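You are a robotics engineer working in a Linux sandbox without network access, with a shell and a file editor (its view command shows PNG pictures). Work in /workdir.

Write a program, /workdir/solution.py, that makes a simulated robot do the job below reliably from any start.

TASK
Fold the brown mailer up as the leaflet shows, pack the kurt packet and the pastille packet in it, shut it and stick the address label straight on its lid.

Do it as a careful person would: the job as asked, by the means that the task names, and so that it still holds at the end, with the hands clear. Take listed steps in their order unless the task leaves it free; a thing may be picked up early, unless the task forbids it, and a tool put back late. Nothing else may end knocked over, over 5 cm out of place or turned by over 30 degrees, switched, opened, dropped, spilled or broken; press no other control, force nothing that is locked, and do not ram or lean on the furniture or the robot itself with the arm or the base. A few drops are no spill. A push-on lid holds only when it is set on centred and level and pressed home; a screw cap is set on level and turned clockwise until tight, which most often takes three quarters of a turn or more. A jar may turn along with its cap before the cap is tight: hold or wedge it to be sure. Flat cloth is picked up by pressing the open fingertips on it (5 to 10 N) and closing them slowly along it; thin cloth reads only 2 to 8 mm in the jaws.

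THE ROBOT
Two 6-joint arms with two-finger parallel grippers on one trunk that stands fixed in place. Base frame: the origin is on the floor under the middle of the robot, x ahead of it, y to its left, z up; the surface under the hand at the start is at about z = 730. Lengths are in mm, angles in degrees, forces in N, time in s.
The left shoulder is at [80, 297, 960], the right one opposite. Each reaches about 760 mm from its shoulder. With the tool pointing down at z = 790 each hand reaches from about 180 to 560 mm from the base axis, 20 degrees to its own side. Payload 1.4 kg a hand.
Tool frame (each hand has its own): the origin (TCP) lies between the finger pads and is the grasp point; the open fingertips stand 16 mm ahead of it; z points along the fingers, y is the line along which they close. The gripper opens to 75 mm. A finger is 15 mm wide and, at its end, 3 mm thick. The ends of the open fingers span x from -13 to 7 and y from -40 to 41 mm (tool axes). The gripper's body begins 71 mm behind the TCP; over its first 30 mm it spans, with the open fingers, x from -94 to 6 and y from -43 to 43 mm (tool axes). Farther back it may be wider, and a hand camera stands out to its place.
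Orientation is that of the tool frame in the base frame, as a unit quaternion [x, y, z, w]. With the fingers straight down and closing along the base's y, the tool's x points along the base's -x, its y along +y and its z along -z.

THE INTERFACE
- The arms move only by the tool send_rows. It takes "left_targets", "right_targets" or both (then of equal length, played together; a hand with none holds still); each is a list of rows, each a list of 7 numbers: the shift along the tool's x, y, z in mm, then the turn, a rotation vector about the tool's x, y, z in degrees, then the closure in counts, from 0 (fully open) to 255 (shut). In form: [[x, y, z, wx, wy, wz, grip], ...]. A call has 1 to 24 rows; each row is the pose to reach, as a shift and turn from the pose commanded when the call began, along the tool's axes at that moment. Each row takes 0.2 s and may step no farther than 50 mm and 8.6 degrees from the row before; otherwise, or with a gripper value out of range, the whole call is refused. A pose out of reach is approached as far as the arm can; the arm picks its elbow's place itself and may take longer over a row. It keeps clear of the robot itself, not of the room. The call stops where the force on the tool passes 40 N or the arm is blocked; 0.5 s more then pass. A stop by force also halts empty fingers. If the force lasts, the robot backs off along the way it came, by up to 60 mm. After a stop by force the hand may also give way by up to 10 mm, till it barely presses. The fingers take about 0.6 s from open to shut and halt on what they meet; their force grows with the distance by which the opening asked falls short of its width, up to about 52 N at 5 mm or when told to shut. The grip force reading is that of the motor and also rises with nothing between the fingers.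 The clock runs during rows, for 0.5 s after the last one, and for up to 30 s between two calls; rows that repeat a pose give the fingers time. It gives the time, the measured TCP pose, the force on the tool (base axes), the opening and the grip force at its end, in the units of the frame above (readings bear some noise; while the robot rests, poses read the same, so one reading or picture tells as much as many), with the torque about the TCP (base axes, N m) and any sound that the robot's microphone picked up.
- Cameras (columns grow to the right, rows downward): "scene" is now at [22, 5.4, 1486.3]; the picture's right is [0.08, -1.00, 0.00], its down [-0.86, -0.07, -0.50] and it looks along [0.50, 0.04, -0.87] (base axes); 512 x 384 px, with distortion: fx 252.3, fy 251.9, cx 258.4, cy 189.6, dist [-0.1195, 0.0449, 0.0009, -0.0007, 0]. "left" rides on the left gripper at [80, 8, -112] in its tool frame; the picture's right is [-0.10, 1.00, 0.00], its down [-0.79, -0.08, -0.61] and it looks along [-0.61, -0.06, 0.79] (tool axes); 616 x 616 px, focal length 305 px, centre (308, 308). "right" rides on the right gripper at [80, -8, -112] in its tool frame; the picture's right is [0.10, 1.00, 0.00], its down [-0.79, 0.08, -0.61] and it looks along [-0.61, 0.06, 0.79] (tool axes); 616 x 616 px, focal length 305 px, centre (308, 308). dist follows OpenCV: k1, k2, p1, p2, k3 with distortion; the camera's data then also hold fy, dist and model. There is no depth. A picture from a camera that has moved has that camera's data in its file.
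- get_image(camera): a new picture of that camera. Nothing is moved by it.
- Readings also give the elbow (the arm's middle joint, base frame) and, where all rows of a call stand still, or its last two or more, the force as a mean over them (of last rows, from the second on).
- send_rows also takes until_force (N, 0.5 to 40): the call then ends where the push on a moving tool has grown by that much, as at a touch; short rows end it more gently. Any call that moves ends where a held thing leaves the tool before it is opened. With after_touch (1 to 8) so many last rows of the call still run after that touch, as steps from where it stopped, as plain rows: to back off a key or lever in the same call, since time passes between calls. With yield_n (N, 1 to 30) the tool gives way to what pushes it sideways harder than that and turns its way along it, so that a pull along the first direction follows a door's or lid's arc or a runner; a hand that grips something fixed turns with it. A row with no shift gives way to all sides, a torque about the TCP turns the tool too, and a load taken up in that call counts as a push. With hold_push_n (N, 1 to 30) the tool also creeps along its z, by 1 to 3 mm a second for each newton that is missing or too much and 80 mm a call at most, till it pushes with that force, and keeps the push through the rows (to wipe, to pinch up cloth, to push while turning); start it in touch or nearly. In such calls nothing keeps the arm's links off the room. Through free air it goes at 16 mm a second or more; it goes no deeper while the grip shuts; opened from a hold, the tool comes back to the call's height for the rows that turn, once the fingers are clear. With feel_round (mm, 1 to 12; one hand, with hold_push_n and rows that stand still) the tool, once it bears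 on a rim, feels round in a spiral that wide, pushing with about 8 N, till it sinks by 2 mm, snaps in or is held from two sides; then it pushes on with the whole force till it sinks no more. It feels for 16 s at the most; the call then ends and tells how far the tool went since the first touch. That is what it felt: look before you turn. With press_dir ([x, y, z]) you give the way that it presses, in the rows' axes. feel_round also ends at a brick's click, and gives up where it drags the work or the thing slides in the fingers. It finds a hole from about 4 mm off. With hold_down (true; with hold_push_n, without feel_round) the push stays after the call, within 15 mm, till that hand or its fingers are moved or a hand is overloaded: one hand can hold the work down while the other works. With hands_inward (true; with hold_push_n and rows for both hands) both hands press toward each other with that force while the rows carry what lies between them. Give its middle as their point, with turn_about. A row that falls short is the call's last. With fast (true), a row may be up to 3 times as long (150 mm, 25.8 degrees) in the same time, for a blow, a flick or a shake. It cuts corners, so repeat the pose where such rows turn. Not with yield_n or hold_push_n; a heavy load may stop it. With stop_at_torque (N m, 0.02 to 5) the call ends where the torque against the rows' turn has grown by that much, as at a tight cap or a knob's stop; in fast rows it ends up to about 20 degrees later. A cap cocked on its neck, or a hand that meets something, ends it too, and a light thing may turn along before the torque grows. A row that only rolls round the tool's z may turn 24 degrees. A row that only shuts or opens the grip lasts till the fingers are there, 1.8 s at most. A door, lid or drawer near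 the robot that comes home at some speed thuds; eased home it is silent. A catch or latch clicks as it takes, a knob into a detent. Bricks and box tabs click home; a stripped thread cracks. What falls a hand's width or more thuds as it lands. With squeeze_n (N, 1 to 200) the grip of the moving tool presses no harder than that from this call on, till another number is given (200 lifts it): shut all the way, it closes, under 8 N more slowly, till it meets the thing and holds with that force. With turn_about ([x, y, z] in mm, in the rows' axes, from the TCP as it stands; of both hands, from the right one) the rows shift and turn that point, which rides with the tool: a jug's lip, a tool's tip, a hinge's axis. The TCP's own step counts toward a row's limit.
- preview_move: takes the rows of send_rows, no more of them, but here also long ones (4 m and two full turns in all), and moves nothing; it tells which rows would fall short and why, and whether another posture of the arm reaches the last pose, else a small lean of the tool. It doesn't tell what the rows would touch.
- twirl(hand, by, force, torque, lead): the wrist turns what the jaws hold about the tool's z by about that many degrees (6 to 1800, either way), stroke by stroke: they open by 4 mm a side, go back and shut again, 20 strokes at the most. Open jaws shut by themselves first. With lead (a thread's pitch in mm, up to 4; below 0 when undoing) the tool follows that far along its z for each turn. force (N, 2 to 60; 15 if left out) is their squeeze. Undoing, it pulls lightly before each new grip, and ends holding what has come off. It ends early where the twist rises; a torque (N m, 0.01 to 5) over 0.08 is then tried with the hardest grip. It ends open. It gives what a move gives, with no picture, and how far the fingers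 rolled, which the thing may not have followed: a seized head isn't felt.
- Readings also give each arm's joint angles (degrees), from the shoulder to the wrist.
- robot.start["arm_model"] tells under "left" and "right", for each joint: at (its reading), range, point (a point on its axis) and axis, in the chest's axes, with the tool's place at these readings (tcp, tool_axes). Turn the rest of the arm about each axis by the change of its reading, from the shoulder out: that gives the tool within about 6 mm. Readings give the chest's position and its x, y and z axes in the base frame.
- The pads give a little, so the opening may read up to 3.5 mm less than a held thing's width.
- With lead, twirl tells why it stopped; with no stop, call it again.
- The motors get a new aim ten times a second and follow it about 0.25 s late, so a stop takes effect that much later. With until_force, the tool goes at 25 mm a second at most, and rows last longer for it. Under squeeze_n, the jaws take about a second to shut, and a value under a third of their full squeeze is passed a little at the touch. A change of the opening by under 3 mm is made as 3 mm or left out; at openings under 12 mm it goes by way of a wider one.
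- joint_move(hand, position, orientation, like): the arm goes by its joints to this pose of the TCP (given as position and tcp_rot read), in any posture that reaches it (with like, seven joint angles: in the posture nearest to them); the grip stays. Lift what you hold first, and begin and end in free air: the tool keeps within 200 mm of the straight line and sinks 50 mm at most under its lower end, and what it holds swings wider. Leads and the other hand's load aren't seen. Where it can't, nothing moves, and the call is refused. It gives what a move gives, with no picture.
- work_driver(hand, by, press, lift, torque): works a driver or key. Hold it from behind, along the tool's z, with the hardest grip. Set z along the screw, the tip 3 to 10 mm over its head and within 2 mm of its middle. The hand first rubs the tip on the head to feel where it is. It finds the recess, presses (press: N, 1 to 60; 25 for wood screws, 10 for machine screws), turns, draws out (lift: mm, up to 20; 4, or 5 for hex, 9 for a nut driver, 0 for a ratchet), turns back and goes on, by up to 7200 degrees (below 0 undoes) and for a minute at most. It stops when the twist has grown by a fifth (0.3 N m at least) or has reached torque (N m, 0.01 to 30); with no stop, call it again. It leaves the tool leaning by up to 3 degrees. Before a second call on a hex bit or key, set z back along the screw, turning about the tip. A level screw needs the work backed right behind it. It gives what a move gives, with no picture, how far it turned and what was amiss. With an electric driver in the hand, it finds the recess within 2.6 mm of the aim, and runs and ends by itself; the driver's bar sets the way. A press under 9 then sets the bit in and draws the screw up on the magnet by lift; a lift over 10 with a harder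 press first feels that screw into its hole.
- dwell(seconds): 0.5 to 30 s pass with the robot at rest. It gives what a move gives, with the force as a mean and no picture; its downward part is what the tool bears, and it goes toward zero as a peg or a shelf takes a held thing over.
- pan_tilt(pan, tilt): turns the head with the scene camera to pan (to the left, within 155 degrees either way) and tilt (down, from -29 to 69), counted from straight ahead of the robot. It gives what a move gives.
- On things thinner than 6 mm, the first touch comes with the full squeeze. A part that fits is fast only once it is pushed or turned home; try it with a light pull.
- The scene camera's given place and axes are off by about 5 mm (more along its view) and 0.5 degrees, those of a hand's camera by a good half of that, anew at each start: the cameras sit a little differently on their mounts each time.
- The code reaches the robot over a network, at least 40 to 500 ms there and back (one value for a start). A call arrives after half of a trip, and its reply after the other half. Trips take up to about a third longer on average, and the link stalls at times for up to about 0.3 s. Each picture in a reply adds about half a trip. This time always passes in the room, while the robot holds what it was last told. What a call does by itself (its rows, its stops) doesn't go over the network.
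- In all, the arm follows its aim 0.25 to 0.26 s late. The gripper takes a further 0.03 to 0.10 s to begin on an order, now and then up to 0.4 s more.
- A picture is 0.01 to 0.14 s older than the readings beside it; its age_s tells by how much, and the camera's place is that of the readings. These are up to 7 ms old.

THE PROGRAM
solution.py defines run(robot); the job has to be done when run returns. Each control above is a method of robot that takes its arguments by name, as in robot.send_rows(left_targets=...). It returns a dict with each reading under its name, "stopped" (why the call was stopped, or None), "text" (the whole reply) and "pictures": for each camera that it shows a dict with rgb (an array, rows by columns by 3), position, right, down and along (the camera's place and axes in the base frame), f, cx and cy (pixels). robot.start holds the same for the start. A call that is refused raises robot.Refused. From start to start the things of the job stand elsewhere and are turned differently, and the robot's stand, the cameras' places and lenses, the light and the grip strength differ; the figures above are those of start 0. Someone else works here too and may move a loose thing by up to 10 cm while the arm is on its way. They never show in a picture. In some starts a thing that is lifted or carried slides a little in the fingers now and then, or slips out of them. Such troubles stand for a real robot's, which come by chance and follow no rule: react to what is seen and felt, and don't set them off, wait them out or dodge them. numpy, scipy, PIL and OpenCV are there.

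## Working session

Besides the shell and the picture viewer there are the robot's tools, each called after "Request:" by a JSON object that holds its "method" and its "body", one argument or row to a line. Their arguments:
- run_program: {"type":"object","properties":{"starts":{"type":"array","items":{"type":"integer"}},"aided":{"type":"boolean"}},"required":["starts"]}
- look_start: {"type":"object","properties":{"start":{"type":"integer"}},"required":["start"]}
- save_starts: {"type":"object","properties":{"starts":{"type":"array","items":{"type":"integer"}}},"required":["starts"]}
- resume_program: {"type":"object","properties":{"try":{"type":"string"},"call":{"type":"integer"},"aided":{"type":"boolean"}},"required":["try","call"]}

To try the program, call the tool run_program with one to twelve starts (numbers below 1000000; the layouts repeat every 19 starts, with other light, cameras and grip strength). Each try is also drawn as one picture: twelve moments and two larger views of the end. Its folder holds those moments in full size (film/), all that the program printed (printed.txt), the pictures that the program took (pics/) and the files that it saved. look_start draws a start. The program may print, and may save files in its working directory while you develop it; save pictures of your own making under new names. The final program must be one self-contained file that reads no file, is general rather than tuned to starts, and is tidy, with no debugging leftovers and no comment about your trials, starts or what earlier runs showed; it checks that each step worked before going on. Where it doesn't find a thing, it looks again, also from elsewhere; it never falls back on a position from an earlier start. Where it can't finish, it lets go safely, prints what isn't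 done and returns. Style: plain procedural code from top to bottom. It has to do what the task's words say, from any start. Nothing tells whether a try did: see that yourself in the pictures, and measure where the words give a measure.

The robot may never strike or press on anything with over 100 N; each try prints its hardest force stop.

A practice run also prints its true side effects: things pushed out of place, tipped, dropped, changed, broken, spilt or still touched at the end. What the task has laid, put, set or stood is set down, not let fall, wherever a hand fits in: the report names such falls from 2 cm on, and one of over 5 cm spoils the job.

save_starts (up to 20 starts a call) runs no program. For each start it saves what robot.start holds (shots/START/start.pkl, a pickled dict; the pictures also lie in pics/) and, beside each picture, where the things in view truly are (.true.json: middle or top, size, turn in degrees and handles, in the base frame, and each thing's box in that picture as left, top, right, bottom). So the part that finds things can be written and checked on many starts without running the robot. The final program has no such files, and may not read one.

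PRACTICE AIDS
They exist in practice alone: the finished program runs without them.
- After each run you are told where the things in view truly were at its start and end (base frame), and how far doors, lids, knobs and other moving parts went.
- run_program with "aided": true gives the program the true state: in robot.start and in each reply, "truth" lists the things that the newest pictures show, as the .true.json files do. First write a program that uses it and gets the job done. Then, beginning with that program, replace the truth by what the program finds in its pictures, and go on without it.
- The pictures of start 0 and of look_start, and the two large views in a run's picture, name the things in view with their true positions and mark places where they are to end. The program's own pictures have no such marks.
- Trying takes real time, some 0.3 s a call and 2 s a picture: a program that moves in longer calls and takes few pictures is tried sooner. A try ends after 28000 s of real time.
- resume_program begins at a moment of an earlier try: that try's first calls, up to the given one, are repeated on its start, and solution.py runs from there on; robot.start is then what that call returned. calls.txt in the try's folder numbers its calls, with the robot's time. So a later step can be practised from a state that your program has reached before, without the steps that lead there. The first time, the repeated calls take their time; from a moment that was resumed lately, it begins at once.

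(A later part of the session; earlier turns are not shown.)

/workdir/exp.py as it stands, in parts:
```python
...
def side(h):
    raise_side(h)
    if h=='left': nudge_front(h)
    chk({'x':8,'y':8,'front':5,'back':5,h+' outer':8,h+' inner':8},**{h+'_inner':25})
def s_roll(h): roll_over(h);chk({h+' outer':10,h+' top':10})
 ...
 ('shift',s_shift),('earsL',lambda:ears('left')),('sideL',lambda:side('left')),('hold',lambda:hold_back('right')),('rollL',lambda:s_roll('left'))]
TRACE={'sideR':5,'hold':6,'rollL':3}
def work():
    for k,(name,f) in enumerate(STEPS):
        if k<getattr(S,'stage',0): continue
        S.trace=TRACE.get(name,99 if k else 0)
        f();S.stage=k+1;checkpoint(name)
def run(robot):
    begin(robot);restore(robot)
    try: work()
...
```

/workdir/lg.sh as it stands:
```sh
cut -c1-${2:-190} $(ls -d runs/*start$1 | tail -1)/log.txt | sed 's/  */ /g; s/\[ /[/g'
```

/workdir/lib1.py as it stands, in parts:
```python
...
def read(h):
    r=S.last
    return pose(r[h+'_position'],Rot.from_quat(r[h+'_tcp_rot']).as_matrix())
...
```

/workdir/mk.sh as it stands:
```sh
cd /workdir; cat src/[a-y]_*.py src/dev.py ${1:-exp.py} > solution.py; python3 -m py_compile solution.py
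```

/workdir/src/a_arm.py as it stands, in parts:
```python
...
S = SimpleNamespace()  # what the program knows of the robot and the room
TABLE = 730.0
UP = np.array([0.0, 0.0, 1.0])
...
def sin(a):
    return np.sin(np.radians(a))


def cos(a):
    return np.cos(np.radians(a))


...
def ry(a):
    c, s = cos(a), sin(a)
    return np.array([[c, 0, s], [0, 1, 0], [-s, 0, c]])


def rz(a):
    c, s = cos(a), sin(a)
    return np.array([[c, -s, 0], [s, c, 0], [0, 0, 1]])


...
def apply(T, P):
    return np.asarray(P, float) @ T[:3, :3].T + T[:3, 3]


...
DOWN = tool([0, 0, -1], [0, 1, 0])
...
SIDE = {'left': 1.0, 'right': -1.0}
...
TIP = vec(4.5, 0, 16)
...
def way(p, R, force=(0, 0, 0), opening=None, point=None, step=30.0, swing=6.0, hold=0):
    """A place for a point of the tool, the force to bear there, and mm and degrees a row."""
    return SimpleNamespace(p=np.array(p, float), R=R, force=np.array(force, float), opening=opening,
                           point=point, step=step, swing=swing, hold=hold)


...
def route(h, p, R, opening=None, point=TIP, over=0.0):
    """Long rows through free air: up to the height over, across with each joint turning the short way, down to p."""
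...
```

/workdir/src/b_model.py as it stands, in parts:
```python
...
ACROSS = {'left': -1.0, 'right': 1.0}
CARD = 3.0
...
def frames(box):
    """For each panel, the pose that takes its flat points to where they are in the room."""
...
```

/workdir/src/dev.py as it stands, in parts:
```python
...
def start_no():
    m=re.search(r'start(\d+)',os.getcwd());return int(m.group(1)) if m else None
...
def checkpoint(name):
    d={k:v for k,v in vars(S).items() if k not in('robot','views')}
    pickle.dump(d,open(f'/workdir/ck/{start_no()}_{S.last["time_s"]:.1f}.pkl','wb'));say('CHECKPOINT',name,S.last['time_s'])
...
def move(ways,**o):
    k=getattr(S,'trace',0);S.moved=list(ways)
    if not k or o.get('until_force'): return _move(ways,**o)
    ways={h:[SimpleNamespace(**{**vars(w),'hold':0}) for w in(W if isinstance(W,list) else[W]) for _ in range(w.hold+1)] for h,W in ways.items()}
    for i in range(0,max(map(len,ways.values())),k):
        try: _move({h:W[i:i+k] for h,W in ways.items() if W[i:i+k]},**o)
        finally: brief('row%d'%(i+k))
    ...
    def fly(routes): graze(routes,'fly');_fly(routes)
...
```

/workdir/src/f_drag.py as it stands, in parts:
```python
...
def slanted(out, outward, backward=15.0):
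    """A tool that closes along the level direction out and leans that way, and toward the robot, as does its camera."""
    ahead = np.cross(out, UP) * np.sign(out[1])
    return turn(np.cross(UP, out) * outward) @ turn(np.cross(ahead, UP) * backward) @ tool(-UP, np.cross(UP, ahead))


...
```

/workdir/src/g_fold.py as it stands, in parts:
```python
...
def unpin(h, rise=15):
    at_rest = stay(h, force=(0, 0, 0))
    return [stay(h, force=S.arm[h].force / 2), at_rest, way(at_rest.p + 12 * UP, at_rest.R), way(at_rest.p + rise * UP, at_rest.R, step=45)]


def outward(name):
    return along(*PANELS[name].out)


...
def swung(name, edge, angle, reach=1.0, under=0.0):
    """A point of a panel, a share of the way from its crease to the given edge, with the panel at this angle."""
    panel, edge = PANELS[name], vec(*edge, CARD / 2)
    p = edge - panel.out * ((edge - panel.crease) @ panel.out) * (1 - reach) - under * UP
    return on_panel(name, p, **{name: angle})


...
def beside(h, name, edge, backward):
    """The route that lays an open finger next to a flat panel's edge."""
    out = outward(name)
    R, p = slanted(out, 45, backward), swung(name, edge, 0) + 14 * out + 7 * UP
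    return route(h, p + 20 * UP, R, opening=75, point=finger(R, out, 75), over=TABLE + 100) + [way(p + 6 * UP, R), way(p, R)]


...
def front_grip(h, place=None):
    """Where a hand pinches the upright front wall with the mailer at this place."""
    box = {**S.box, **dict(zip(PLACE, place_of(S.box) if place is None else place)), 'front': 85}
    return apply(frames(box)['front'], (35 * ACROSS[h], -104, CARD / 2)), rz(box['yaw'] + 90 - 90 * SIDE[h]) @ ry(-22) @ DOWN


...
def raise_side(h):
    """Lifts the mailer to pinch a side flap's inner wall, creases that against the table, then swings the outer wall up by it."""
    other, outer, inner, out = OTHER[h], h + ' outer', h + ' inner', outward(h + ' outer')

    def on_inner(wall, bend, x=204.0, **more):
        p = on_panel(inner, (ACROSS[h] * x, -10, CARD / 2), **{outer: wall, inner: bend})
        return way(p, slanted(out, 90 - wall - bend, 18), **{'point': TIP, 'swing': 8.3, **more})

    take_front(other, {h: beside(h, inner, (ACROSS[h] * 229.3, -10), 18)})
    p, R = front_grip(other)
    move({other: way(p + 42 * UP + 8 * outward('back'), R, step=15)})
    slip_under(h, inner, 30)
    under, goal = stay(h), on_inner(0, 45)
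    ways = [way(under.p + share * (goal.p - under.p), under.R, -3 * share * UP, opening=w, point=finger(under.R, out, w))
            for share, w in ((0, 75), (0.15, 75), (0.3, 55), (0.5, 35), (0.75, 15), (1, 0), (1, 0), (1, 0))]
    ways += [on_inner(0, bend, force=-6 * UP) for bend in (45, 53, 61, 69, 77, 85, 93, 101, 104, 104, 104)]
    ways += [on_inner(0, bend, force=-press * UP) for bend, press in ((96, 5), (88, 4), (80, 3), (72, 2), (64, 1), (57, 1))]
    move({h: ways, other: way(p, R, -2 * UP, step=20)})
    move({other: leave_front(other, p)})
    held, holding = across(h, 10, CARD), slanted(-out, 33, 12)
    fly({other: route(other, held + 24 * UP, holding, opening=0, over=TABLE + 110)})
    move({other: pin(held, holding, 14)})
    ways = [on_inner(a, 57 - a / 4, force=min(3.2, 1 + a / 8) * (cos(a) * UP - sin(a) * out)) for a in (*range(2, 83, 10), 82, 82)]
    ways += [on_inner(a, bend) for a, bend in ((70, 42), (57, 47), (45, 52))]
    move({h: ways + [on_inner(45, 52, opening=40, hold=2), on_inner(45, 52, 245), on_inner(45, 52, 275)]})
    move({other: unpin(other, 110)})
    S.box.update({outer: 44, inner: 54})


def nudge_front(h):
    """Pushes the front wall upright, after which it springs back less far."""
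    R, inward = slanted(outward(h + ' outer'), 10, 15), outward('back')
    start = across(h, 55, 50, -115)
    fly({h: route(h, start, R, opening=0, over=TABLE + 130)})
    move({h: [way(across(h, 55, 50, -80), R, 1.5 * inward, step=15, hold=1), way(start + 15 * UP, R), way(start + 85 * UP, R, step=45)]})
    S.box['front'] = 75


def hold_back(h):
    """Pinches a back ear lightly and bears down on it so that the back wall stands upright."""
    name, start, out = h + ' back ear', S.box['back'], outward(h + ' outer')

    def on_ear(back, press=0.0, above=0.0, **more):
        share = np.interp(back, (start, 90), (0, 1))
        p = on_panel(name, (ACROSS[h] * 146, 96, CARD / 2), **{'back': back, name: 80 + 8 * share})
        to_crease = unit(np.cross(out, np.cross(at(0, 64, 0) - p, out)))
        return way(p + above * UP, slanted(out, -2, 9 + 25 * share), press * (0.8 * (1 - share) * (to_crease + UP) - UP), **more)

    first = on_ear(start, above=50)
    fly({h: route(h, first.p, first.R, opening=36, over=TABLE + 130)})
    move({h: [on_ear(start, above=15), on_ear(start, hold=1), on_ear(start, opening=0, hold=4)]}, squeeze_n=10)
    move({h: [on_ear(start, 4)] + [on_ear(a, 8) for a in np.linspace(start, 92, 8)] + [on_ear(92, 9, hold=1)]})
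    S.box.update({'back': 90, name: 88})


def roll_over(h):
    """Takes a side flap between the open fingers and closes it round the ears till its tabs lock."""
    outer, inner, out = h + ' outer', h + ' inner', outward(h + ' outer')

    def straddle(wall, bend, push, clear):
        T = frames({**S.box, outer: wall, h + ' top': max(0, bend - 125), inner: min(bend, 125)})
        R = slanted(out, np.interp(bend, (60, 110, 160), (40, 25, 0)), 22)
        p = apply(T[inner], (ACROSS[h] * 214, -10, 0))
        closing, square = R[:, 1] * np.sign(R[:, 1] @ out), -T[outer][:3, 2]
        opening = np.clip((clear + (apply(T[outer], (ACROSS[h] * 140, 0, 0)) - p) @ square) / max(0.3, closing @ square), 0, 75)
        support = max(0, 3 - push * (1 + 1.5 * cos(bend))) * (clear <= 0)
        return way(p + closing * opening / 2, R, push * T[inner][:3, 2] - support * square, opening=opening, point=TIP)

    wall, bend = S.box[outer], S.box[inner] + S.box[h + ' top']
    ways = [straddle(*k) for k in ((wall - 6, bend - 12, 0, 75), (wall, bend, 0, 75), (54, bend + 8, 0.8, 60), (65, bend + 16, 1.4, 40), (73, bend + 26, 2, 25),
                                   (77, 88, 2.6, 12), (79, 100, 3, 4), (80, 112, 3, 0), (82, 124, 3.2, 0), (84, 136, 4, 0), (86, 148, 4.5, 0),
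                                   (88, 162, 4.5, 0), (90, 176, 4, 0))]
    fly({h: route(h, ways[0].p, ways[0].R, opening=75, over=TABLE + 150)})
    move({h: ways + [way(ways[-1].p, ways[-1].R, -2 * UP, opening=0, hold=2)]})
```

```bash
cd /workdir; python3 - <<'EOF'
p='/workdir/src/g_fold.py';s=open(p).read()
s=s.replace("swung(name, edge, 0) + 14 * out + 7 * UP","swung(name, edge, 0) + 14 * out + (5.5 + backward / 6) * UP")
s=s.replace("return way(p, slanted(out, 90 - wall - bend, 18), **{'point'","return way(p, slanted(out, 90 - wall - bend, 28), **{'point'")
s=s.replace("(ACROSS[h] * 229.3, -10), 18)","(ACROSS[h] * 229.3, -10), 28)")
s=s.replace("on_inner(a, 57 - a / 4, force=min(3.2, 1 + a / 8) * (cos(a) * UP - sin(a) * out)) for a in (*range(2, 83, 10), 82, 82)]","on_inner(a, min(57, 105 - a), force=min(3.2, 1 + a / 8) * (cos(a) * UP - sin(a) * out)) for a in (*range(2, 75, 9), 77, 77)]")
s=s.replace("for a, bend in ((70, 42), (57, 47), (45, 52))]","for a, bend in ((66, 36), (54, 45), (42, 52))]")
s=s.replace("on_inner(45, 52, opening=40, hold=2), on_inner(45, 52, 245), on_inner(45, 52, 275)","on_inner(42, 52, opening=40, hold=2), on_inner(42, 52, 245), on_inner(42, 52, 265)")
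s=s.replace("S.box.update({outer: 44, inner: 54})","S.box.update({outer: 41, inner: 54})")
open(p,'w').write(s)
EOF
sh mk.sh; N=60 python3 v/mock.py 24 150.9 | uniq | head -8;  N=60 python3 v/mock.py 29 179.3 | uniq | head
```

```text
GRAZE ---- done earsR 171.5
GRAZE ---- done sideR 207.4
GRAZE ---- done shift 220.9
GRAZE ---- done earsL 241.8
GRAZE ---- done sideL 277.1
GRAZE ---- done hold 286.4
  GRAZE move t292 left 0 row 2 ball 6 left inner
  GRAZE move t293 left 2 row 0 ball 6 left inner
GRAZE ---- done earsR 199.7
GRAZE ---- done sideR 235.7
GRAZE ---- done shift 249.1
GRAZE ---- done earsL 270.6
  GRAZE fly t302 left 4 row 5 stand
GRAZE ---- done sideL 307.1
GRAZE ---- done hold 316.4
  GRAZE move t322 left 0 row 2 ball 6 left inner
  GRAZE move t323 left 2 row 0 ball 6 left inner
GRAZE ---- done rollL 327.4
```

Request:
{"method": "resume_program", "body": {
  "try": "runs/041_start24",
  "call": 90,
  "aided": true
}}

```text
start 24: the program ran to its end; ended at 297 s after 87 calls; force stops 0; side effects: kp box right back ear is still touched; kp box left side is still touched; kp box left roll is still touched; kp box left inner is still touched; picture: runs/042_start24/film.png
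truly, at the start (base frame, mm): brown mailer middle [429.0, 91.0, 731.0], turned -55.0 degrees; kurt packet middle [376.0, 366.0, 740.0], turned 24.0 degrees; brown mailer inside top [432.0, 94.0, 733.0], turned -55.0 degrees; pastille packet middle [571.0, 498.0, 739.0], turned 169.0 degrees; address label middle [495.0, -280.0, 805.0], turned -128.0 degrees; brown mailer left inner wall middle [314.0, 254.0, 731.0], turned to 0.0 degrees (shut 90.0, open 0.0); brown mailer left wall top middle [334.0, 226.0, 731.0], turned to 0.0 degrees (shut 90.0, open 0.0); brown mailer left outer wall middle [354.0, 198.0, 731.0], turned to 0.0 degrees (shut 90.0, open 0.0); brown mailer left front ear middle [280.0, 138.0, 731.0], turned to -0.0 degrees (shut 90.0, open 0.0); brown mailer front wall middle [351.0, 37.0, 731.0], turned to 0.0 degrees (shut 90.0, open 0.0); brown mailer left back ear middle [434.0, 247.0, 731.0], turned to 0.0 degrees (shut 90.0, open 0.0); brown mailer right front ear middle [423.0, -64.0, 731.0], turned to -0.0 degrees (shut 90.0, open 0.0); brown mailer left lid wing middle [521.0, 292.0, 731.0], turned to 0.0 degrees (shut 90.0, open 0.0); brown mailer back wall middle [507.0, 147.0, 731.0], turned to -0.0 degrees (shut 90.0, open 0.0); brown mailer right outer wall middle [503.0, -15.0, 731.0], turned to 0.0 degrees (shut 90.0, open 0.0); brown mailer right wall top middle [524.0, -43.0, 731.0], turned to 0.0 degrees (shut 90.0, open 0.0)
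truly, at the end (base frame, mm): brown mailer middle [465.0, -4.0, 731.0], turned -92.0 degrees; kurt packet middle [346.0, 416.0, 740.0], turned 22.0 degrees; brown mailer inside top [469.0, -4.0, 733.0], turned -92.0 degrees; address label middle [495.0, -280.0, 805.0], turned -128.0 degrees; brown mailer left wall top middle [469.0, 83.0, 797.0], turned to -1.5 degrees (shut 90.0, open 0.0); brown mailer left inner wall middle [467.0, 52.0, 792.0], turned to 96.4 degrees (shut 90.0, open 0.0); brown mailer right back ear middle [506.0, -98.0, 768.0], turned to 94.8 degrees (shut 90.0, open 0.0); brown mailer left outer wall middle [469.0, 89.0, 763.0], turned to 100.2 degrees (shut 90.0, open 0.0); brown mailer right outer wall middle [460.0, -132.0, 742.0], turned to 19.7 degrees (shut 90.0, open 0.0); brown mailer right front ear middle [413.0, -108.0, 768.0], turned to 66.1 degrees (shut 90.0, open 0.0); brown mailer left front ear middle [412.0, 70.0, 765.0], turned to 143.5 degrees (shut 90.0, open 0.0); brown mailer right wall top middle [458.0, -164.0, 754.0], turned to 0.7 degrees (shut 90.0, open 0.0); brown mailer left back ear middle [522.0, 67.0, 766.0], turned to 139.6 degrees (shut 90.0, open 0.0); brown mailer right inner wall middle [458.0, -179.0, 784.0], turned to 47.3 degrees (shut 90.0, open 0.0); brown mailer back wall middle [537.0, -7.0, 762.0], turned to 74.5 degrees (shut 90.0, open 0.0); brown mailer front wall middle [392.0, -1.0, 761.0], turned to 73.7 degrees (shut 90.0, open 0.0)
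truly, parts that move: brown mailer left inner wall turns from 90 (shut) to 0 (open) degrees: 0 at the start, 0 to 96.4 on the way, 96.4 at the end; brown mailer left wall top turns from 90 (shut) to 0 (open) degrees: 0 at the start, -1.5 to 11.9 on the way, -1.5 at the end; brown mailer left outer wall turns from 90 (shut) to 0 (open) degrees: 0 at the start, 0 to 100.2 on the way, 100.2 at the end; brown mailer left front ear turns from 90 (shut) to 0 (open) degrees: -0 at the start, -0.7 to 143.5 on the way, 143.5 at the end; brown mailer front wall turns from 90 (shut) to 0 (open) degrees: 0 at the start, 0 to 91.4 on the way, 73.7 at the end; brown mailer left back ear turns from 90 (shut) to 0 (open) degrees: 0 at the start, 0 to 139.6 on the way, 139.6 at the end; brown mailer right front ear turns from 90 (shut) to 0 (open) degrees: -0 at the start, -0.7 to 83.3 on the way, 66.1 at the end; brown mailer left lid wing turns from 90 (shut) to 0 (open) degrees: 0 at the start, 0 to 0.2 on the way, 0.2 at the end
```

```bash
cd /workdir; sh lg.sh 24 210 | sed 's/aim//g; s/ row99//'
```

```text
RESTORED /workdir/ck/24_150.9.pkl 150.9
 t159.4 r [140 -43 101] off[-2 2 -2] w0 l [15 -10 6] off[-3 -4 -3] w0 box [441, 117, 731] -90.0 {F59, feR68, B42}
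 t168.1 r [140 55 109] off[-1 3 1] w0 box [441, 117, 731] -90.0 {F59, beR67, B35, feR68}
 t169.7 l [15 -10 106] off[4 15 13] w0 box [441, 117, 732] -90.0 {beR67, F59, B35, feR68, lid1}
 t170.7 l [15 -10 106] off[1 5 11] w0 r [140 55 109] off[0 0 1] w0 box [441, 117, 732] -90.0 {beR67, F59, feR68, B35, lid1}
 LOOK 8 t171 share 0.85 x 439±0.2(441) y 123±0.2(117) yaw -90±0.1(-90) right front ear 63±3.3(68) right back ear 58±1.1(67) front 52±1.1(59) back 35±0.1(35)
CHECKPOINT earsR 170.7
 row5 t176.4 l [-35 -67 41] off[5 11 5] w3 box [455, 109, 734] -91.0 {F88, feR68, oL1, beR66, B38}
 row10 t177.3 l [-35 -67 41] off[5 11 5] w3 box [455, 109, 734] -91.0 {F88, feR68, oL1, beR66, B38}
 row5 t178.5 l [-35 -59 83] off[1 5 1] w3 box [452, 113, 753] -91.0 {F72, feR68, oL1, beR66, B38}
 row5 t179.9 r [213 -10 12] off[2 0 0] w75 box [449, 115, 753] -91.0 {F72, feR68, oL1, beR66, B38}
 row5 t181.5 r [198 -10 23] off[5 -4 -9] w15 l [-35 -67 41] off[-4 -3 1] w3 box [441, 122, 731] -90.0 {iR8, F90, tR8, oR6, feR68, beR66, B38}
 row10 t183.2 r [190 -10 30] off[0 -4 -3] w6 l [-35 -67 41] off[-3 -3 1] w3 box [441, 121, 731] -90.0 {iR30, F90, tR12, feR68, beR66, B38}
 row15 t185.0 r [166 -10 37] off[-4 -3 1] w2 l [-35 -67 41] off[-3 -3 1] w3 box [441, 121, 732] -90.0 {iR86, F91, tR6, feR68, beR66, B38}
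 row20 t186.8 r [164 -10 37] off[-2 -1 3] w2 l [-35 -67 41] off[-3 -3 1] w3 box [441, 121, 732] -90.0 {iR93, F91, tR2, feR68, beR66, B38}
 row25 t188.8 r [188 -10 32] off[-4 -4 0] w2 l [-35 -67 41] off[-2 -3 1] w3 box [441, 121, 731] -90.0 {iR55, F91, tR2, feR68, beR66, B38}
 row5 t190.6 l [-35 -73 96] off[4 11 6] w50 box [441, 121, 731] -90.0 {iR55, tR1, F70, feR68, beR66, B38}
 row5 t195.1 l [10 -10 6] off[-1 -3 -3] w0 box [441, 121, 731] -90.0 {iR54, tR1, F70, B38, feR68, beR66}
 row5 t197.6 r [150 -10 80] off[-5 -3 4] w2 box [441, 121, 732] -90.0 {iR48, tR3, F70, feR68, oR42, B38, beR66}
 row10 t199.4 r [105 -10 104] off[-4 -1 2] w2 box [441, 121, 731] -90.0 {iR27, F64, feR83, oR77, B38, beR79}
 row15 t201.3 r [148 -10 84] off[2 -1 -4] w40 box [441, 121, 731] -90.0 {iR49, tR1, F64, feR68, oR36, B38, beR67}
 row20 t202.9 r [143 -10 145] off[-4 6 0] w40 box [441, 121, 731] -90.0 {F64, iR49, B38, feR68, oR36, tR1, beR67}
 row5 t204.7 l [10 -10 116] off[4 9 7] w0 box [441, 121, 731] -90.0 {iR49, tR1, feR68, F64, B38, oR36, beR67, lid1}
 row5 t205.7 l [10 -10 116] off[2 3 6] w0 r [143 -10 145] off[0 1 0] w40 box [441, 121, 731] -90.0 {iR49, tR1, F64, feR68, oR36, B38, beR67, lid1}
 LOOK 9 t206 share 0.82 x 435±0.2(441) y 127±0.3(121) yaw -91±0.1(-90) front 58±0.9(64) back 38±0.1(38) right outer 36±0.5(36) right inner 48±0.8(49)
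CHECKPOINT sideR 205.7
 t211.0 r [35 -67 41] off[-6 8 8] w3 box [442, 129, 735] -90.0 {F86, feR72, oR20, iR48, beR66, B39}
 t213.4 r [148 -71 41] off[-4 5 3] w3 box [435, 15, 732] -90.0 {F88, feR71, oR14, beR66, iR48, B39}
 t215.2 r [35 -73 96] off[-5 8 7] w50 box [435, 15, 732] -90.0 {F70, feR68, oR26, iR48, beR66, B39}
 t218.8 l [-200 -30 150] off[2 1 1] w0 r [200 -30 150] off[2 0 -1] w50 box [435, 15, 732] -90.0 {iR48, feR68, oR26, beR66}
 LOOK 10 t219 share 0.73 x 429±0.2(435) y 21±0.2(15) yaw -89±0.1(-90) front 70±0.2(70) back 36±0.7(36) lid 9±1.1(9)
CHECKPOINT shift 218.8
 t227.8 l [-140 -43 101] off[0 4 1] w0 r [-15 -10 6] off[1 -5 1] w0 box [435, 15, 731] -90.0 {F59, feL72, B39, feR68, oR26, beR66}
 t236.4 l [-140 59 109] off[0 1 -3] w0 box [435, 15, 731] -90.0 {F59, beL70, B33, feL71, feR68, oR26, beR66}
 t238.0 r [-15 -10 106] off[-10 14 18] w0 box [435, 15, 732] -90.0 {beL70, F59, feL71, B33, feR68, beR66, lid1}
 t238.9 l [-140 59 109] off[0 0 0] w0 r [-15 -10 106] off[-4 5 15] w0 box [435, 15, 732] -90.0 {beL70, F59, feL71, B33, feR68, beR66, oR26}
 LOOK 11 t239 share 0.74 x 430±0.3(435) y 22±0.3(15) yaw -90±0.1(-90) left front ear 76±1.9(71) left back ear 68±0.9(70) front 54±0.6(59) back 31±0.1(33)
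CHECKPOINT earsL 238.9
 t244.5 r [35 -67 41] off[-4 11 7] w2 box [443, 23, 733] -90.0 {F86, feR66, feL71, oR14, beL70, beR66, iR47}
 t245.7 r [35 -59 83] off[-4 5 1] w2 box [440, 23, 750] -90.0 {F72, feR67, feL71, oR25, beL70, iR47, beR66}
 t247.0 l [-213 -10 12] off[-2 -3 -3] w75 box [438, 18, 750] -90.0 {F73, oL1, feR67, feL71, oR25, beL70, iR47, beR66}
 t253.6 l [-188 -10 32] off[-1 -1 -3] w2 r [35 -67 41] off[-2 3 6] w2 box [436, 18, 732] -91.0 {iL51, F89, tL6, feR66, feL71, beL70, oR8, beR66, iR47}
 t255.4 r [35 -73 96] off[-6 10 8] w50 box [436, 19, 732] -91.0 {iL51, tL6, feL71, F70, feR66, beL70, oR19, iR47, beR66}
 t260.1 r [-10 -10 6] off[3 -7 0] w0 box [436, 19, 731] -91.0 {iL51, tL6, F70, feL71, B37, feR66, beL70, oR19, beR66}
 t266.7 l [-143 -10 145] off[2 2 0] w40 box [436, 19, 731] -91.0 {F65, iL42, B37, feR66, feL72, tL4, oR19, oL38, beR66, beL70}
 t268.5 r [-10 -10 116] off[-4 5 8] w0 box [436, 19, 732] -91.0 {iL42, tL4, F65, feL72, oL38, B37, feR66, beL70, beR66, lid1, oR19}
 t272.4 l [-55 -115 135] off[8 11 8] w0 box [468, 10, 731] -94.0 {F66, feL71, feR66, iL42, oL38, B37, tL4, beL70, oR20, beR66, iR47}
 t273.4 l [-55 -115 135] off[1 3 6] w0 r [-10 -10 116] off[-1 0 6] w0 box [468, 10, 731] -94.0 {F66, feL71, feR66, iL42, oL38, B37, tL4, beL70, oR20, beR66, iR47}
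 LOOK 12 t273 share 0.61 x 460±0.2(468) y 17±0.4(10) yaw -93±0.1(-94) front 70±0.2(66) back 33±0.3(37) left outer 43±0.3(38) left inner 43±0.6(42)
CHECKPOINT sideL 273.4
beyond reach right [517.3 -90.5 860. ] [24. 72.9 11.5 88.6 96.3 22.3]
 row6 t281.0 r [104 63 61] off[2 0 -5] w3 box [466, -2, 736] -92.0 {beR92, oR20, iR47, feR66, B37, lid1, feL71, F66, iL42}
 row12 t282.0 r [104 63 61] off[2 0 -5] w3 box [466, -2, 736] -92.0 {beR92, oR20, iR47, feR66, B37, lid1, feL71, F66, iL42}
 row6 t283.8 r [100 30 51] off[2 12 1] w3 box [466, -2, 732] -93.0 {beR93, oR20, iR47, feR66, B52, lid1, F66, feL71, iL42}
 row12 t285.9 r [97 12 32] off[4 11 8] w3 box [466, -2, 731] -93.0 {beR94, oR20, feR66, iR47, B72, F66, lid1, feL71, iL42}
CHECKPOINT hold 285.9
 row3 t289.4 l [-158 -10 79] off[6 -1 2] w75 box [466, -2, 731] -93.0 {beR94, iL47, tL5, oR20, feR66, iR47, oL51, feL71, beL74, B73}
 row6 t291.1 l [-97 -10 67] off[5 -6 -2] w63 box [465, -3, 731] -92.0 {tL12, iL84, beR94, oL71, feL80, oR20, feR66, beL83, iR47, B74}
 row9 t292.3 l [-86 -10 46] off[17 -4 16] w41 box [465, -3, 731] -92.0 {tL10, iL88, beR94, oL88, feL118, oR20, feR66, beL89, iR47, B74}
 row12 t294.0 l [-90 -10 28] off[25 -1 34] w24 box [465, -4, 731] -92.0 {tL3, iL92, beR95, oL100, oR20, feR66, feL142, beL138, iR47, B74}
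 row15 t295.2 l [-94 -10 23] off[27 0 38] w20 box [465, -4, 731] -92.0 {iL96, beR95, oL100, oR20, feR66, feL143, beL139, iR47, B74}
 row18 t295.9 l [-94 -10 23] off[27 0 38] w20 box [465, -4, 731] -92.0 {iL96, beR95, oL100, oR20, feR66, feL143, beL139, iR47, B74}
 row3 t296.9 l [-94 -10 23] off[27 0 38] w20 r [97 12 32] off[5 9 6] w3 box [465, -4, 731] -92.0 {tL-1, iL96, beR95, oL100, oR20, feR66, feL144, beL140, iR47, B74}
 LOOK 13 t297 share 0.43 x 459±0.1(465) y -13±0.6(-4) yaw -92±0.1(-92) left outer 39±19.5(100) left top 0±20.0(-2)
CHECKPOINT rollL 296.9
```

View /workdir/runs/042_start24/film.png

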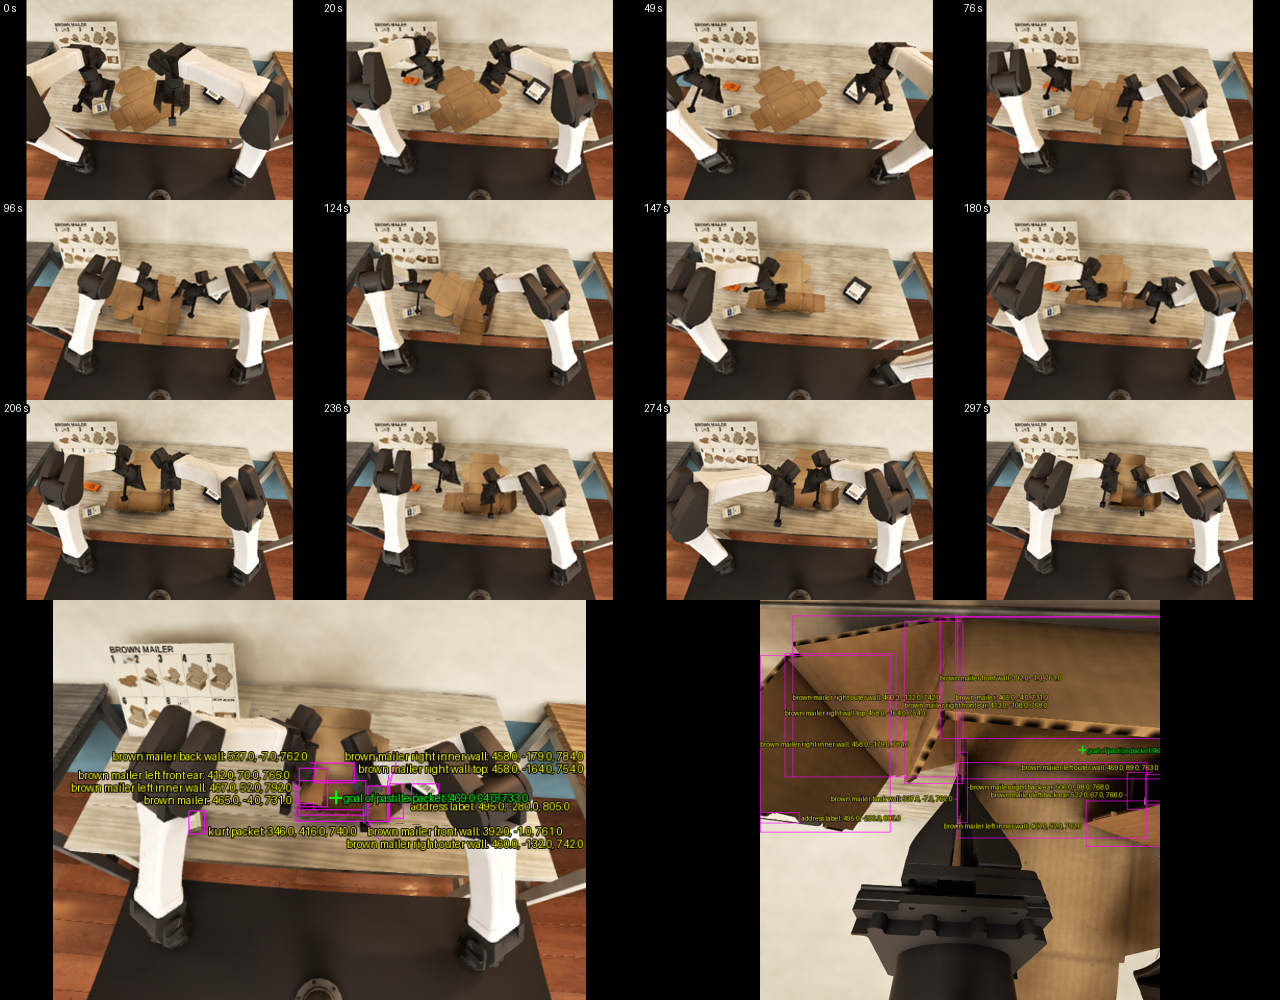

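```bash
cd /workdir; ls runs/042_start24 v; tail -22 runs/042_start24/calls.txt | cut -c1-100
```

```text
runs/042_start24:
calls.txt
film
film.png
log.txt
look08.jpg
look08.pkl
look09.jpg
look09.pkl
look10.jpg
look10.pkl
look11.jpg
look11.pkl
look12.jpg
look12.pkl
look13.jpg
look13.pkl
pics
printed.txt
solution.py

v:
a.jpg
a.png
b.png
c.png
cal1.py
cal16.pkl
cal16.png
cal2.py
cal3.py
cal35.pkl
cal35.png
cal54.pkl
cal54.png
caltest.py
caltest2.py
col.py
d1.py
d2.py
dry.py
f_drag_040.py
flex.py
fr.py
g_fold_040.py
lay.png
lay.py
layouts.pkl
load.py
m.png
mkcal.py
mock.py
p.png
scenes0.png
scenes1.png
scenes2.png
survey21.pkl
survey22.pkl
survey24.pkl
survey26.pkl
survey27.pkl
survey28.pkl
survey29.pkl
survey37.pkl
t1.py
t2.py
t3.py
t4.py
t5.py
t6.py
t7.py
t8.py
tips.png
tips.py
tips2.py
156 270.3 s send_rows
157 272.4 s send_rows
158 273.4 s send_rows
159 273.5 s get_image
160 273.6 s get_image
161 273.7 s get_image
162 277.0 s send_rows
163 281.0 s send_rows
164 282.0 s send_rows
165 283.8 s send_rows
166 285.9 s send_rows
167 288.2 s send_rows
168 289.4 s send_rows
169 291.1 s send_rows
170 292.3 s send_rows
171 294.0 s send_rows
172 295.2 s send_rows
173 295.9 s send_rows
174 296.9 s send_rows
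175 297.0 s get_image
176 297.1 s get_image
177 297.2 s get_image
```

```bash
cd /workdir; python3 - <<'EOF'
p='/workdir/src/g_fold.py';s=open(p).read()
def sub(a,b,new):
    global s
    i=s.index(a);j=s.index(b,i) if b else len(s);s=s[:i]+new+s[j:]
s=s.replace('''    return apply(frames(box)['front'], (35 * ACROSS[h], -104, CARD / 2)), rz(box['yaw'] + 90 - 90 * SIDE[h]) @ ry(-22) @ DOWN''',
'''    x = ACROSS[h] * (-18 if box[h + ' outer'] > 10 else 35)
    return apply(frames(box)['front'], (x, -104, CARD / 2)), rz(box['yaw'] + 90 - 90 * SIDE[h]) @ ry(-23) @ DOWN''')
s=s.replace('''on_inner(42, 52, 265)]})
    move({other: unpin(other, 110)})
    S.box.update({outer: 41, inner: 54})''','''on_inner(42, 52, 265)]})
    S.box.update({outer: 38, inner: 48})
    if h == 'left':
        nudge_front(h)
    move({other: unpin(other, 110)})''')
s=s.replace("    S.box['front'] = 75\n","    S.box['front'] = 70\n")
s=s.replace("slanted(out, -2, 9 + 25 * share)","slanted(out, -2, 6 + 46 * share)")
s=s.replace("for a in np.linspace(start, 92, 8)] + [on_ear(92, 9, hold=1)]","for a in np.linspace(start, 92, 8)] + [on_ear(92, 8, hold=1)]")
sub('def roll_over(h):',None,'''def roll_over(h):
    """Pushes a side wall upright with one finger, then closes its inner wall round the ears with the other."""
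    outer, top, inner, out = h + ' outer', h + ' top', h + ' inner', outward(h + ' outer')

    def straddle(wall, bend, inward, down, clear=0.0):
        T = frames({**S.box, outer: wall, top: max(0, bend - 110), inner: min(bend, 110)})
        outside, inside = apply(T[outer], (ACROSS[h] * 147, -10, 0)), apply(T[inner], (ACROSS[h] * 209, -10, -clear))
        span = inside - outside
        R = slanted(out, np.clip(np.degrees(np.arctan2(span[2], -span @ out)), 0, 56), 22)
        closing = R[:, 1] * np.sign(-R[:, 1] @ out)
        opening = min(75, span @ closing)
        middle = outside + closing * opening / 2 if wall + bend < 180 else inside - closing * opening / 2
        return way(middle, R, -inward * out - down * UP, opening=opening, point=TIP, swing=8.3)

    wall, bend = S.box[outer], S.box[inner] + S.box[top]
    ways = [straddle(*k) for k in ((wall - 14, bend, 0, 0, 14), (wall, bend, 0.3, -0.4, 12), (wall + 14, bend, 1.2, -0.9, 10), (68, bend, 2, -0.8, 10),
                                   (82, bend, 3, -0.4, 10), (94, bend, 4, 0, 8), (97, bend, 4.2, 0, 4), (96, 58, 3.4, 0.9), (95, 70, 2.6, 1.7),
                                   (93, 82, 1.9, 2.5), (91, 94, 1.5, 3.2), (89, 106, 1.4, 3.4), (88, 118, 1.4, 3.3), (88, 130, 1.5, 3),
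                                   (88, 142, 1.7, 2.6), (89, 154, 2, 2), (90, 166, 2, 2), (90, 178, 2, 2))]
    first = ways[0].p + 30 * out + 15 * UP
    fly({h: route(h, first, ways[0].R, opening=75, over=TABLE + 150)})
    move({h: ways + [way(ways[-1].p, ways[-1].R, -3 * UP, opening=0, hold=2)]})
''')
open(p,'w').write(s)
p='/workdir/exp.py';s=open(p).read()
s=s.replace("    if h=='left': nudge_front(h)\n","").replace("TRACE={'sideR':5,'hold':6,'rollL':3}","TRACE={'lift':2,'front':3,'stand':3,'back':3,'hold':6,'rollL':2}\nSTOP={41:'lift',56:'back'}")
s=s.replace("checkpoint(name)\ndef run","checkpoint(name)\n        if STOP.get(start_no())==name: return\ndef run")
open(p,'w').write(s)
EOF
sh mk.sh; N=60 python3 v/mock.py 24 238.9 | uniq | head -20; grep -n " 238.9 " runs/042_start24/calls.txt;  grep -n " 93.5 " runs/041_start56/calls.txt
```

```text
GRAZE ---- done sideL 274.0
beyond reach right [496.1 -82.2 860. ] [25.5 67.9 21.7 85.9 94.8 21. ]
GRAZE ---- done hold 284.8
  GRAZE fly t285 left 1 row 9 ball 3 left inner
  GRAZE move t290 left -4 row 1 ball 6 left inner
  GRAZE move t291 left -8 row 2 ball 6 left inner
  GRAZE move t292 left -4 row 0 ball 6 left inner
  GRAZE move t293 left 0 row 1 ball 9 left wing
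  GRAZE move t294 left 0 row 0 ball 9 lid
  GRAZE move t296 left 2 row 0 ball 9 lid
GRAZE ---- done rollL 301.1
mock ok: 63 s, 33 calls, 6 pictures
140:140 238.9 s send_rows
56:56 93.5 s send_rows
```

```bash
cd /workdir; sed -i 's/first = ways\[0\].p + 30 \* out + 15 \* UP/first = ways[0].p + 45 * out + 15 * UP/; s/fly({h: route(h, first.p, first.R, opening=36, over=TABLE + 130)})/fly({h: route(h, first.p, first.R, opening=36, over=TABLE + 120)})/' src/g_fold.py; sh mk.sh; N=60 python3 v/mock.py 24 238.9 | uniq | head -5
```

```text
GRAZE ---- done sideL 274.0
GRAZE ---- done hold 284.8
  GRAZE move t290 left -4 row 1 ball 6 left inner
  GRAZE move t291 left -8 row 2 ball 6 left inner
  GRAZE move t292 left -4 row 0 ball 6 left inner
```

Request:
{"method": "resume_program", "body": {
  "try": "runs/042_start24",
  "call": 140,
  "aided": true
}}

```text
start 24: the program ran to its end; ended at 250 s after 5 calls; force stops 0; side effects: kp box front is still touched; kp box left inner is still touched; picture: runs/043_start24/film.png
truly, at the start (base frame, mm): brown mailer middle [429.0, 91.0, 731.0], turned -55.0 degrees; kurt packet middle [376.0, 366.0, 740.0], turned 24.0 degrees; brown mailer inside top [432.0, 94.0, 733.0], turned -55.0 degrees; pastille packet middle [571.0, 498.0, 739.0], turned 169.0 degrees; address label middle [495.0, -280.0, 805.0], turned -128.0 degrees; brown mailer left inner wall middle [314.0, 254.0, 731.0], turned to 0.0 degrees (shut 90.0, open 0.0); brown mailer left wall top middle [334.0, 226.0, 731.0], turned to 0.0 degrees (shut 90.0, open 0.0); brown mailer left outer wall middle [354.0, 198.0, 731.0], turned to 0.0 degrees (shut 90.0, open 0.0); brown mailer left front ear middle [280.0, 138.0, 731.0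], turned to -0.0 degrees (shut 90.0, open 0.0); brown mailer front wall middle [351.0, 37.0, 731.0], turned to 0.0 degrees (shut 90.0, open 0.0); brown mailer left back ear middle [434.0, 247.0, 731.0], turned to 0.0 degrees (shut 90.0, open 0.0); brown mailer right front ear middle [423.0, -64.0, 731.0], turned to -0.0 degrees (shut 90.0, open 0.0); brown mailer left lid wing middle [521.0, 292.0, 731.0], turned to 0.0 degrees (shut 90.0, open 0.0); brown mailer back wall middle [507.0, 147.0, 731.0], turned to -0.0 degrees (shut 90.0, open 0.0); brown mailer right outer wall middle [503.0, -15.0, 731.0], turned to 0.0 degrees (shut 90.0, open 0.0); brown mailer right wall top middle [524.0, -43.0, 731.0], turned to 0.0 degrees (shut 90.0, open 0.0)
truly, at the end (base frame, mm): brown mailer middle [434.0, 18.0, 731.0], turned -91.0 degrees; kurt packet middle [346.0, 416.0, 740.0], turned 22.0 degrees; brown mailer inside top [438.0, 18.0, 733.0], turned -91.0 degrees; pastille packet middle [521.0, 477.0, 739.0], turned 166.0 degrees; brown mailer left inner wall middle [439.0, 181.0, 764.0], turned to 83.4 degrees (shut 90.0, open 0.0); brown mailer front wall middle [370.0, 20.0, 763.0], turned to 88.7 degrees (shut 90.0, open 0.0); brown mailer left wall top middle [439.0, 183.0, 733.0], turned to 15.1 degrees (shut 90.0, open 0.0); brown mailer left outer wall middle [438.0, 148.0, 732.0], turned to 0.1 degrees (shut 90.0, open 0.0); brown mailer left front ear middle [400.0, 123.0, 762.0], turned to 71.2 degrees (shut 90.0, open 0.0); brown mailer left back ear middle [509.0, 121.0, 771.0], turned to 70.0 degrees (shut 90.0, open 0.0); brown mailer right front ear middle [393.0, -87.0, 762.0], turned to 66.5 degrees (shut 90.0, open 0.0); brown mailer back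 wall middle [524.0, 16.0, 750.0], turned to 36.7 degrees (shut 90.0, open 0.0); brown mailer right outer wall middle [431.0, -111.0, 736.0], turned to 8.8 degrees (shut 90.0, open 0.0); brown mailer right back ear middle [504.0, -90.0, 771.0], turned to 66.1 degrees (shut 90.0, open 0.0); brown mailer left lid wing middle [602.0, 124.0, 808.0], turned to 0.2 degrees (shut 90.0, open 0.0); brown mailer right wall top middle [430.0, -146.0, 742.0], turned to 0.9 degrees (shut 90.0, open 0.0)
truly, parts that move: brown mailer left inner wall turns from 90 (shut) to 0 (open) degrees: 0 at the start, 0 to 83.4 on the way, 83.4 at the end; brown mailer left wall top turns from 90 (shut) to 0 (open) degrees: 0 at the start, 0 to 15.2 on the way, 15.1 at the end; brown mailer left outer wall turns from 90 (shut) to 0 (open) degrees: 0 at the start, 0 to 2.1 on the way, 0.1 at the end; brown mailer left front ear turns from 90 (shut) to 0 (open) degrees: -0 at the start, -0.6 to 71.5 on the way, 71.2 at the end; brown mailer front wall turns from 90 (shut) to 0 (open) degrees: 0 at the start, 0 to 91.4 on the way, 88.7 at the end; brown mailer left back ear turns from 90 (shut) to 0 (open) degrees: 0 at the start, 0 to 70.4 on the way, 70 at the end; brown mailer right front ear turns from 90 (shut) to 0 (open) degrees: -0 at the start, -0.6 to 83.3 on the way, 66.5 at the end; brown mailer left lid wing turns from 90 (shut) to 0 (open) degrees: 0 at the start, 0 to 0.2 on the way, 0.2 at the end
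```

Request:
{"method": "resume_program", "body": {
  "try": "runs/041_start56",
  "call": 56,
  "aided": true
}}

```text
start 56: the program ran to its end; ended at 160 s after 55 calls; force stops 0; side effects: none; picture: runs/044_start56/film.png
truly, at the start (base frame, mm): brown mailer middle [443.0, 67.0, 731.0], turned -123.0 degrees; kurt packet middle [291.0, 396.0, 740.0], turned -94.0 degrees; brown mailer inside top [446.0, 65.0, 733.0], turned -123.0 degrees; pastille packet middle [337.0, 253.0, 739.0], turned 94.0 degrees; address label middle [480.0, -373.0, 805.0], turned -71.0 degrees; brown mailer right front ear middle [296.0, 15.0, 731.0], turned to -0.0 degrees (shut 90.0, open 0.0); brown mailer right inner wall middle [333.0, -99.0, 731.0], turned to 0.0 degrees (shut 90.0, open 0.0); brown mailer right wall top middle [352.0, -71.0, 731.0], turned to 0.0 degrees (shut 90.0, open 0.0); brown mailer right outer wall middle [371.0, -42.0, 731.0], turned to 0.0 degrees (shut 90.0, open 0.0); brown mailer front wall middle [363.0, 119.0, 731.0], turned to 0.0 degrees (shut 90.0, open 0.0); brown mailer right back ear middle [453.0, -88.0, 731.0], turned to 0.0 degrees (shut 90.0, open 0.0); brown mailer left front ear middle [432.0, 222.0, 731.0], turned to -0.0 degrees (shut 90.0, open 0.0); brown mailer back wall middle [522.0, 14.0, 731.0], turned to -0.0 degrees (shut 90.0, open 0.0); brown mailer left outer wall middle [514.0, 175.0, 731.0], turned to 0.0 degrees (shut 90.0, open 0.0); brown mailer left wall top middle [533.0, 204.0, 731.0], turned to 0.0 degrees (shut 90.0, open 0.0); brown mailer right lid wing middle [541.0, -130.0, 731.0], turned to 0.0 degrees (shut 90.0, open 0.0)
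truly, at the end (base frame, mm): brown mailer middle [405.0, -6.0, 731.0], turned -7.0 degrees; kurt packet middle [291.0, 396.0, 740.0], turned -94.0 degrees; brown mailer inside top [406.0, -2.0, 733.0], turned -7.0 degrees; pastille packet middle [434.0, 340.0, 739.0], turned 95.0 degrees; address label middle [480.0, -373.0, 805.0], turned -71.0 degrees; brown mailer tuck flap middle [431.0, 198.0, 894.0], turned to -0.7 degrees (shut 90.0, open 0.0); brown mailer front wall middle [396.0, -80.0, 761.0], turned to 71.0 degrees (shut 90.0, open 0.0); brown mailer back wall middle [416.0, 78.0, 756.0], turned to 49.5 degrees (shut 90.0, open 0.0); brown mailer right front ear middle [519.0, -95.0, 760.0], turned to -0.5 degrees (shut 90.0, open 0.0); brown mailer lid middle [424.0, 139.0, 826.0], turned to -0.7 degrees (shut 90.0, open 0.0); brown mailer left front ear middle [273.0, -64.0, 760.0], turned to -0.5 degrees (shut 90.0, open 0.0); brown mailer right outer wall middle [534.0, -22.0, 732.0], turned to 0.2 degrees (shut 90.0, open 0.0); brown mailer right back ear middle [538.0, 62.0, 755.0], turned to 0.3 degrees (shut 90.0, open 0.0); brown mailer left outer wall middle [276.0, 10.0, 732.0], turned to 0.2 degrees (shut 90.0, open 0.0); brown mailer left back ear middle [293.0, 92.0, 755.0], turned to 0.2 degrees (shut 90.0, open 0.0); brown mailer right wall top middle [569.0, -26.0, 732.0], turned to 0.2 degrees (shut 90.0, open 0.0)
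truly, parts that move: brown mailer right front ear turns from 90 (shut) to 0 (open) degrees: -0 at the start, -8 to 0.3 on the way, -0.5 at the end; brown mailer right inner wall turns from 90 (shut) to 0 (open) degrees: 0 at the start, 0 to 0.1 on the way, 0 at the end; brown mailer right wall top turns from 90 (shut) to 0 (open) degrees: 0 at the start, 0 to 0.5 on the way, 0.2 at the end; brown mailer right outer wall turns from 90 (shut) to 0 (open) degrees: 0 at the start, 0 to 0.3 on the way, 0.2 at the end; brown mailer front wall turns from 90 (shut) to 0 (open) degrees: 0 at the start, 0 to 139.4 on the way, 71 at the end; brown mailer right back ear turns from 90 (shut) to 0 (open) degrees: 0 at the start, 0 to 0.4 on the way, 0.3 at the end; brown mailer left front ear turns from 90 (shut) to 0 (open) degrees: -0 at the start, -8 to 0.2 on the way, -0.5 at the end; brown mailer back wall turns from 90 (shut) to 0 (open) degrees: -0 at the start, -0.1 to 113.2 on the way, 49.5 at the end
```

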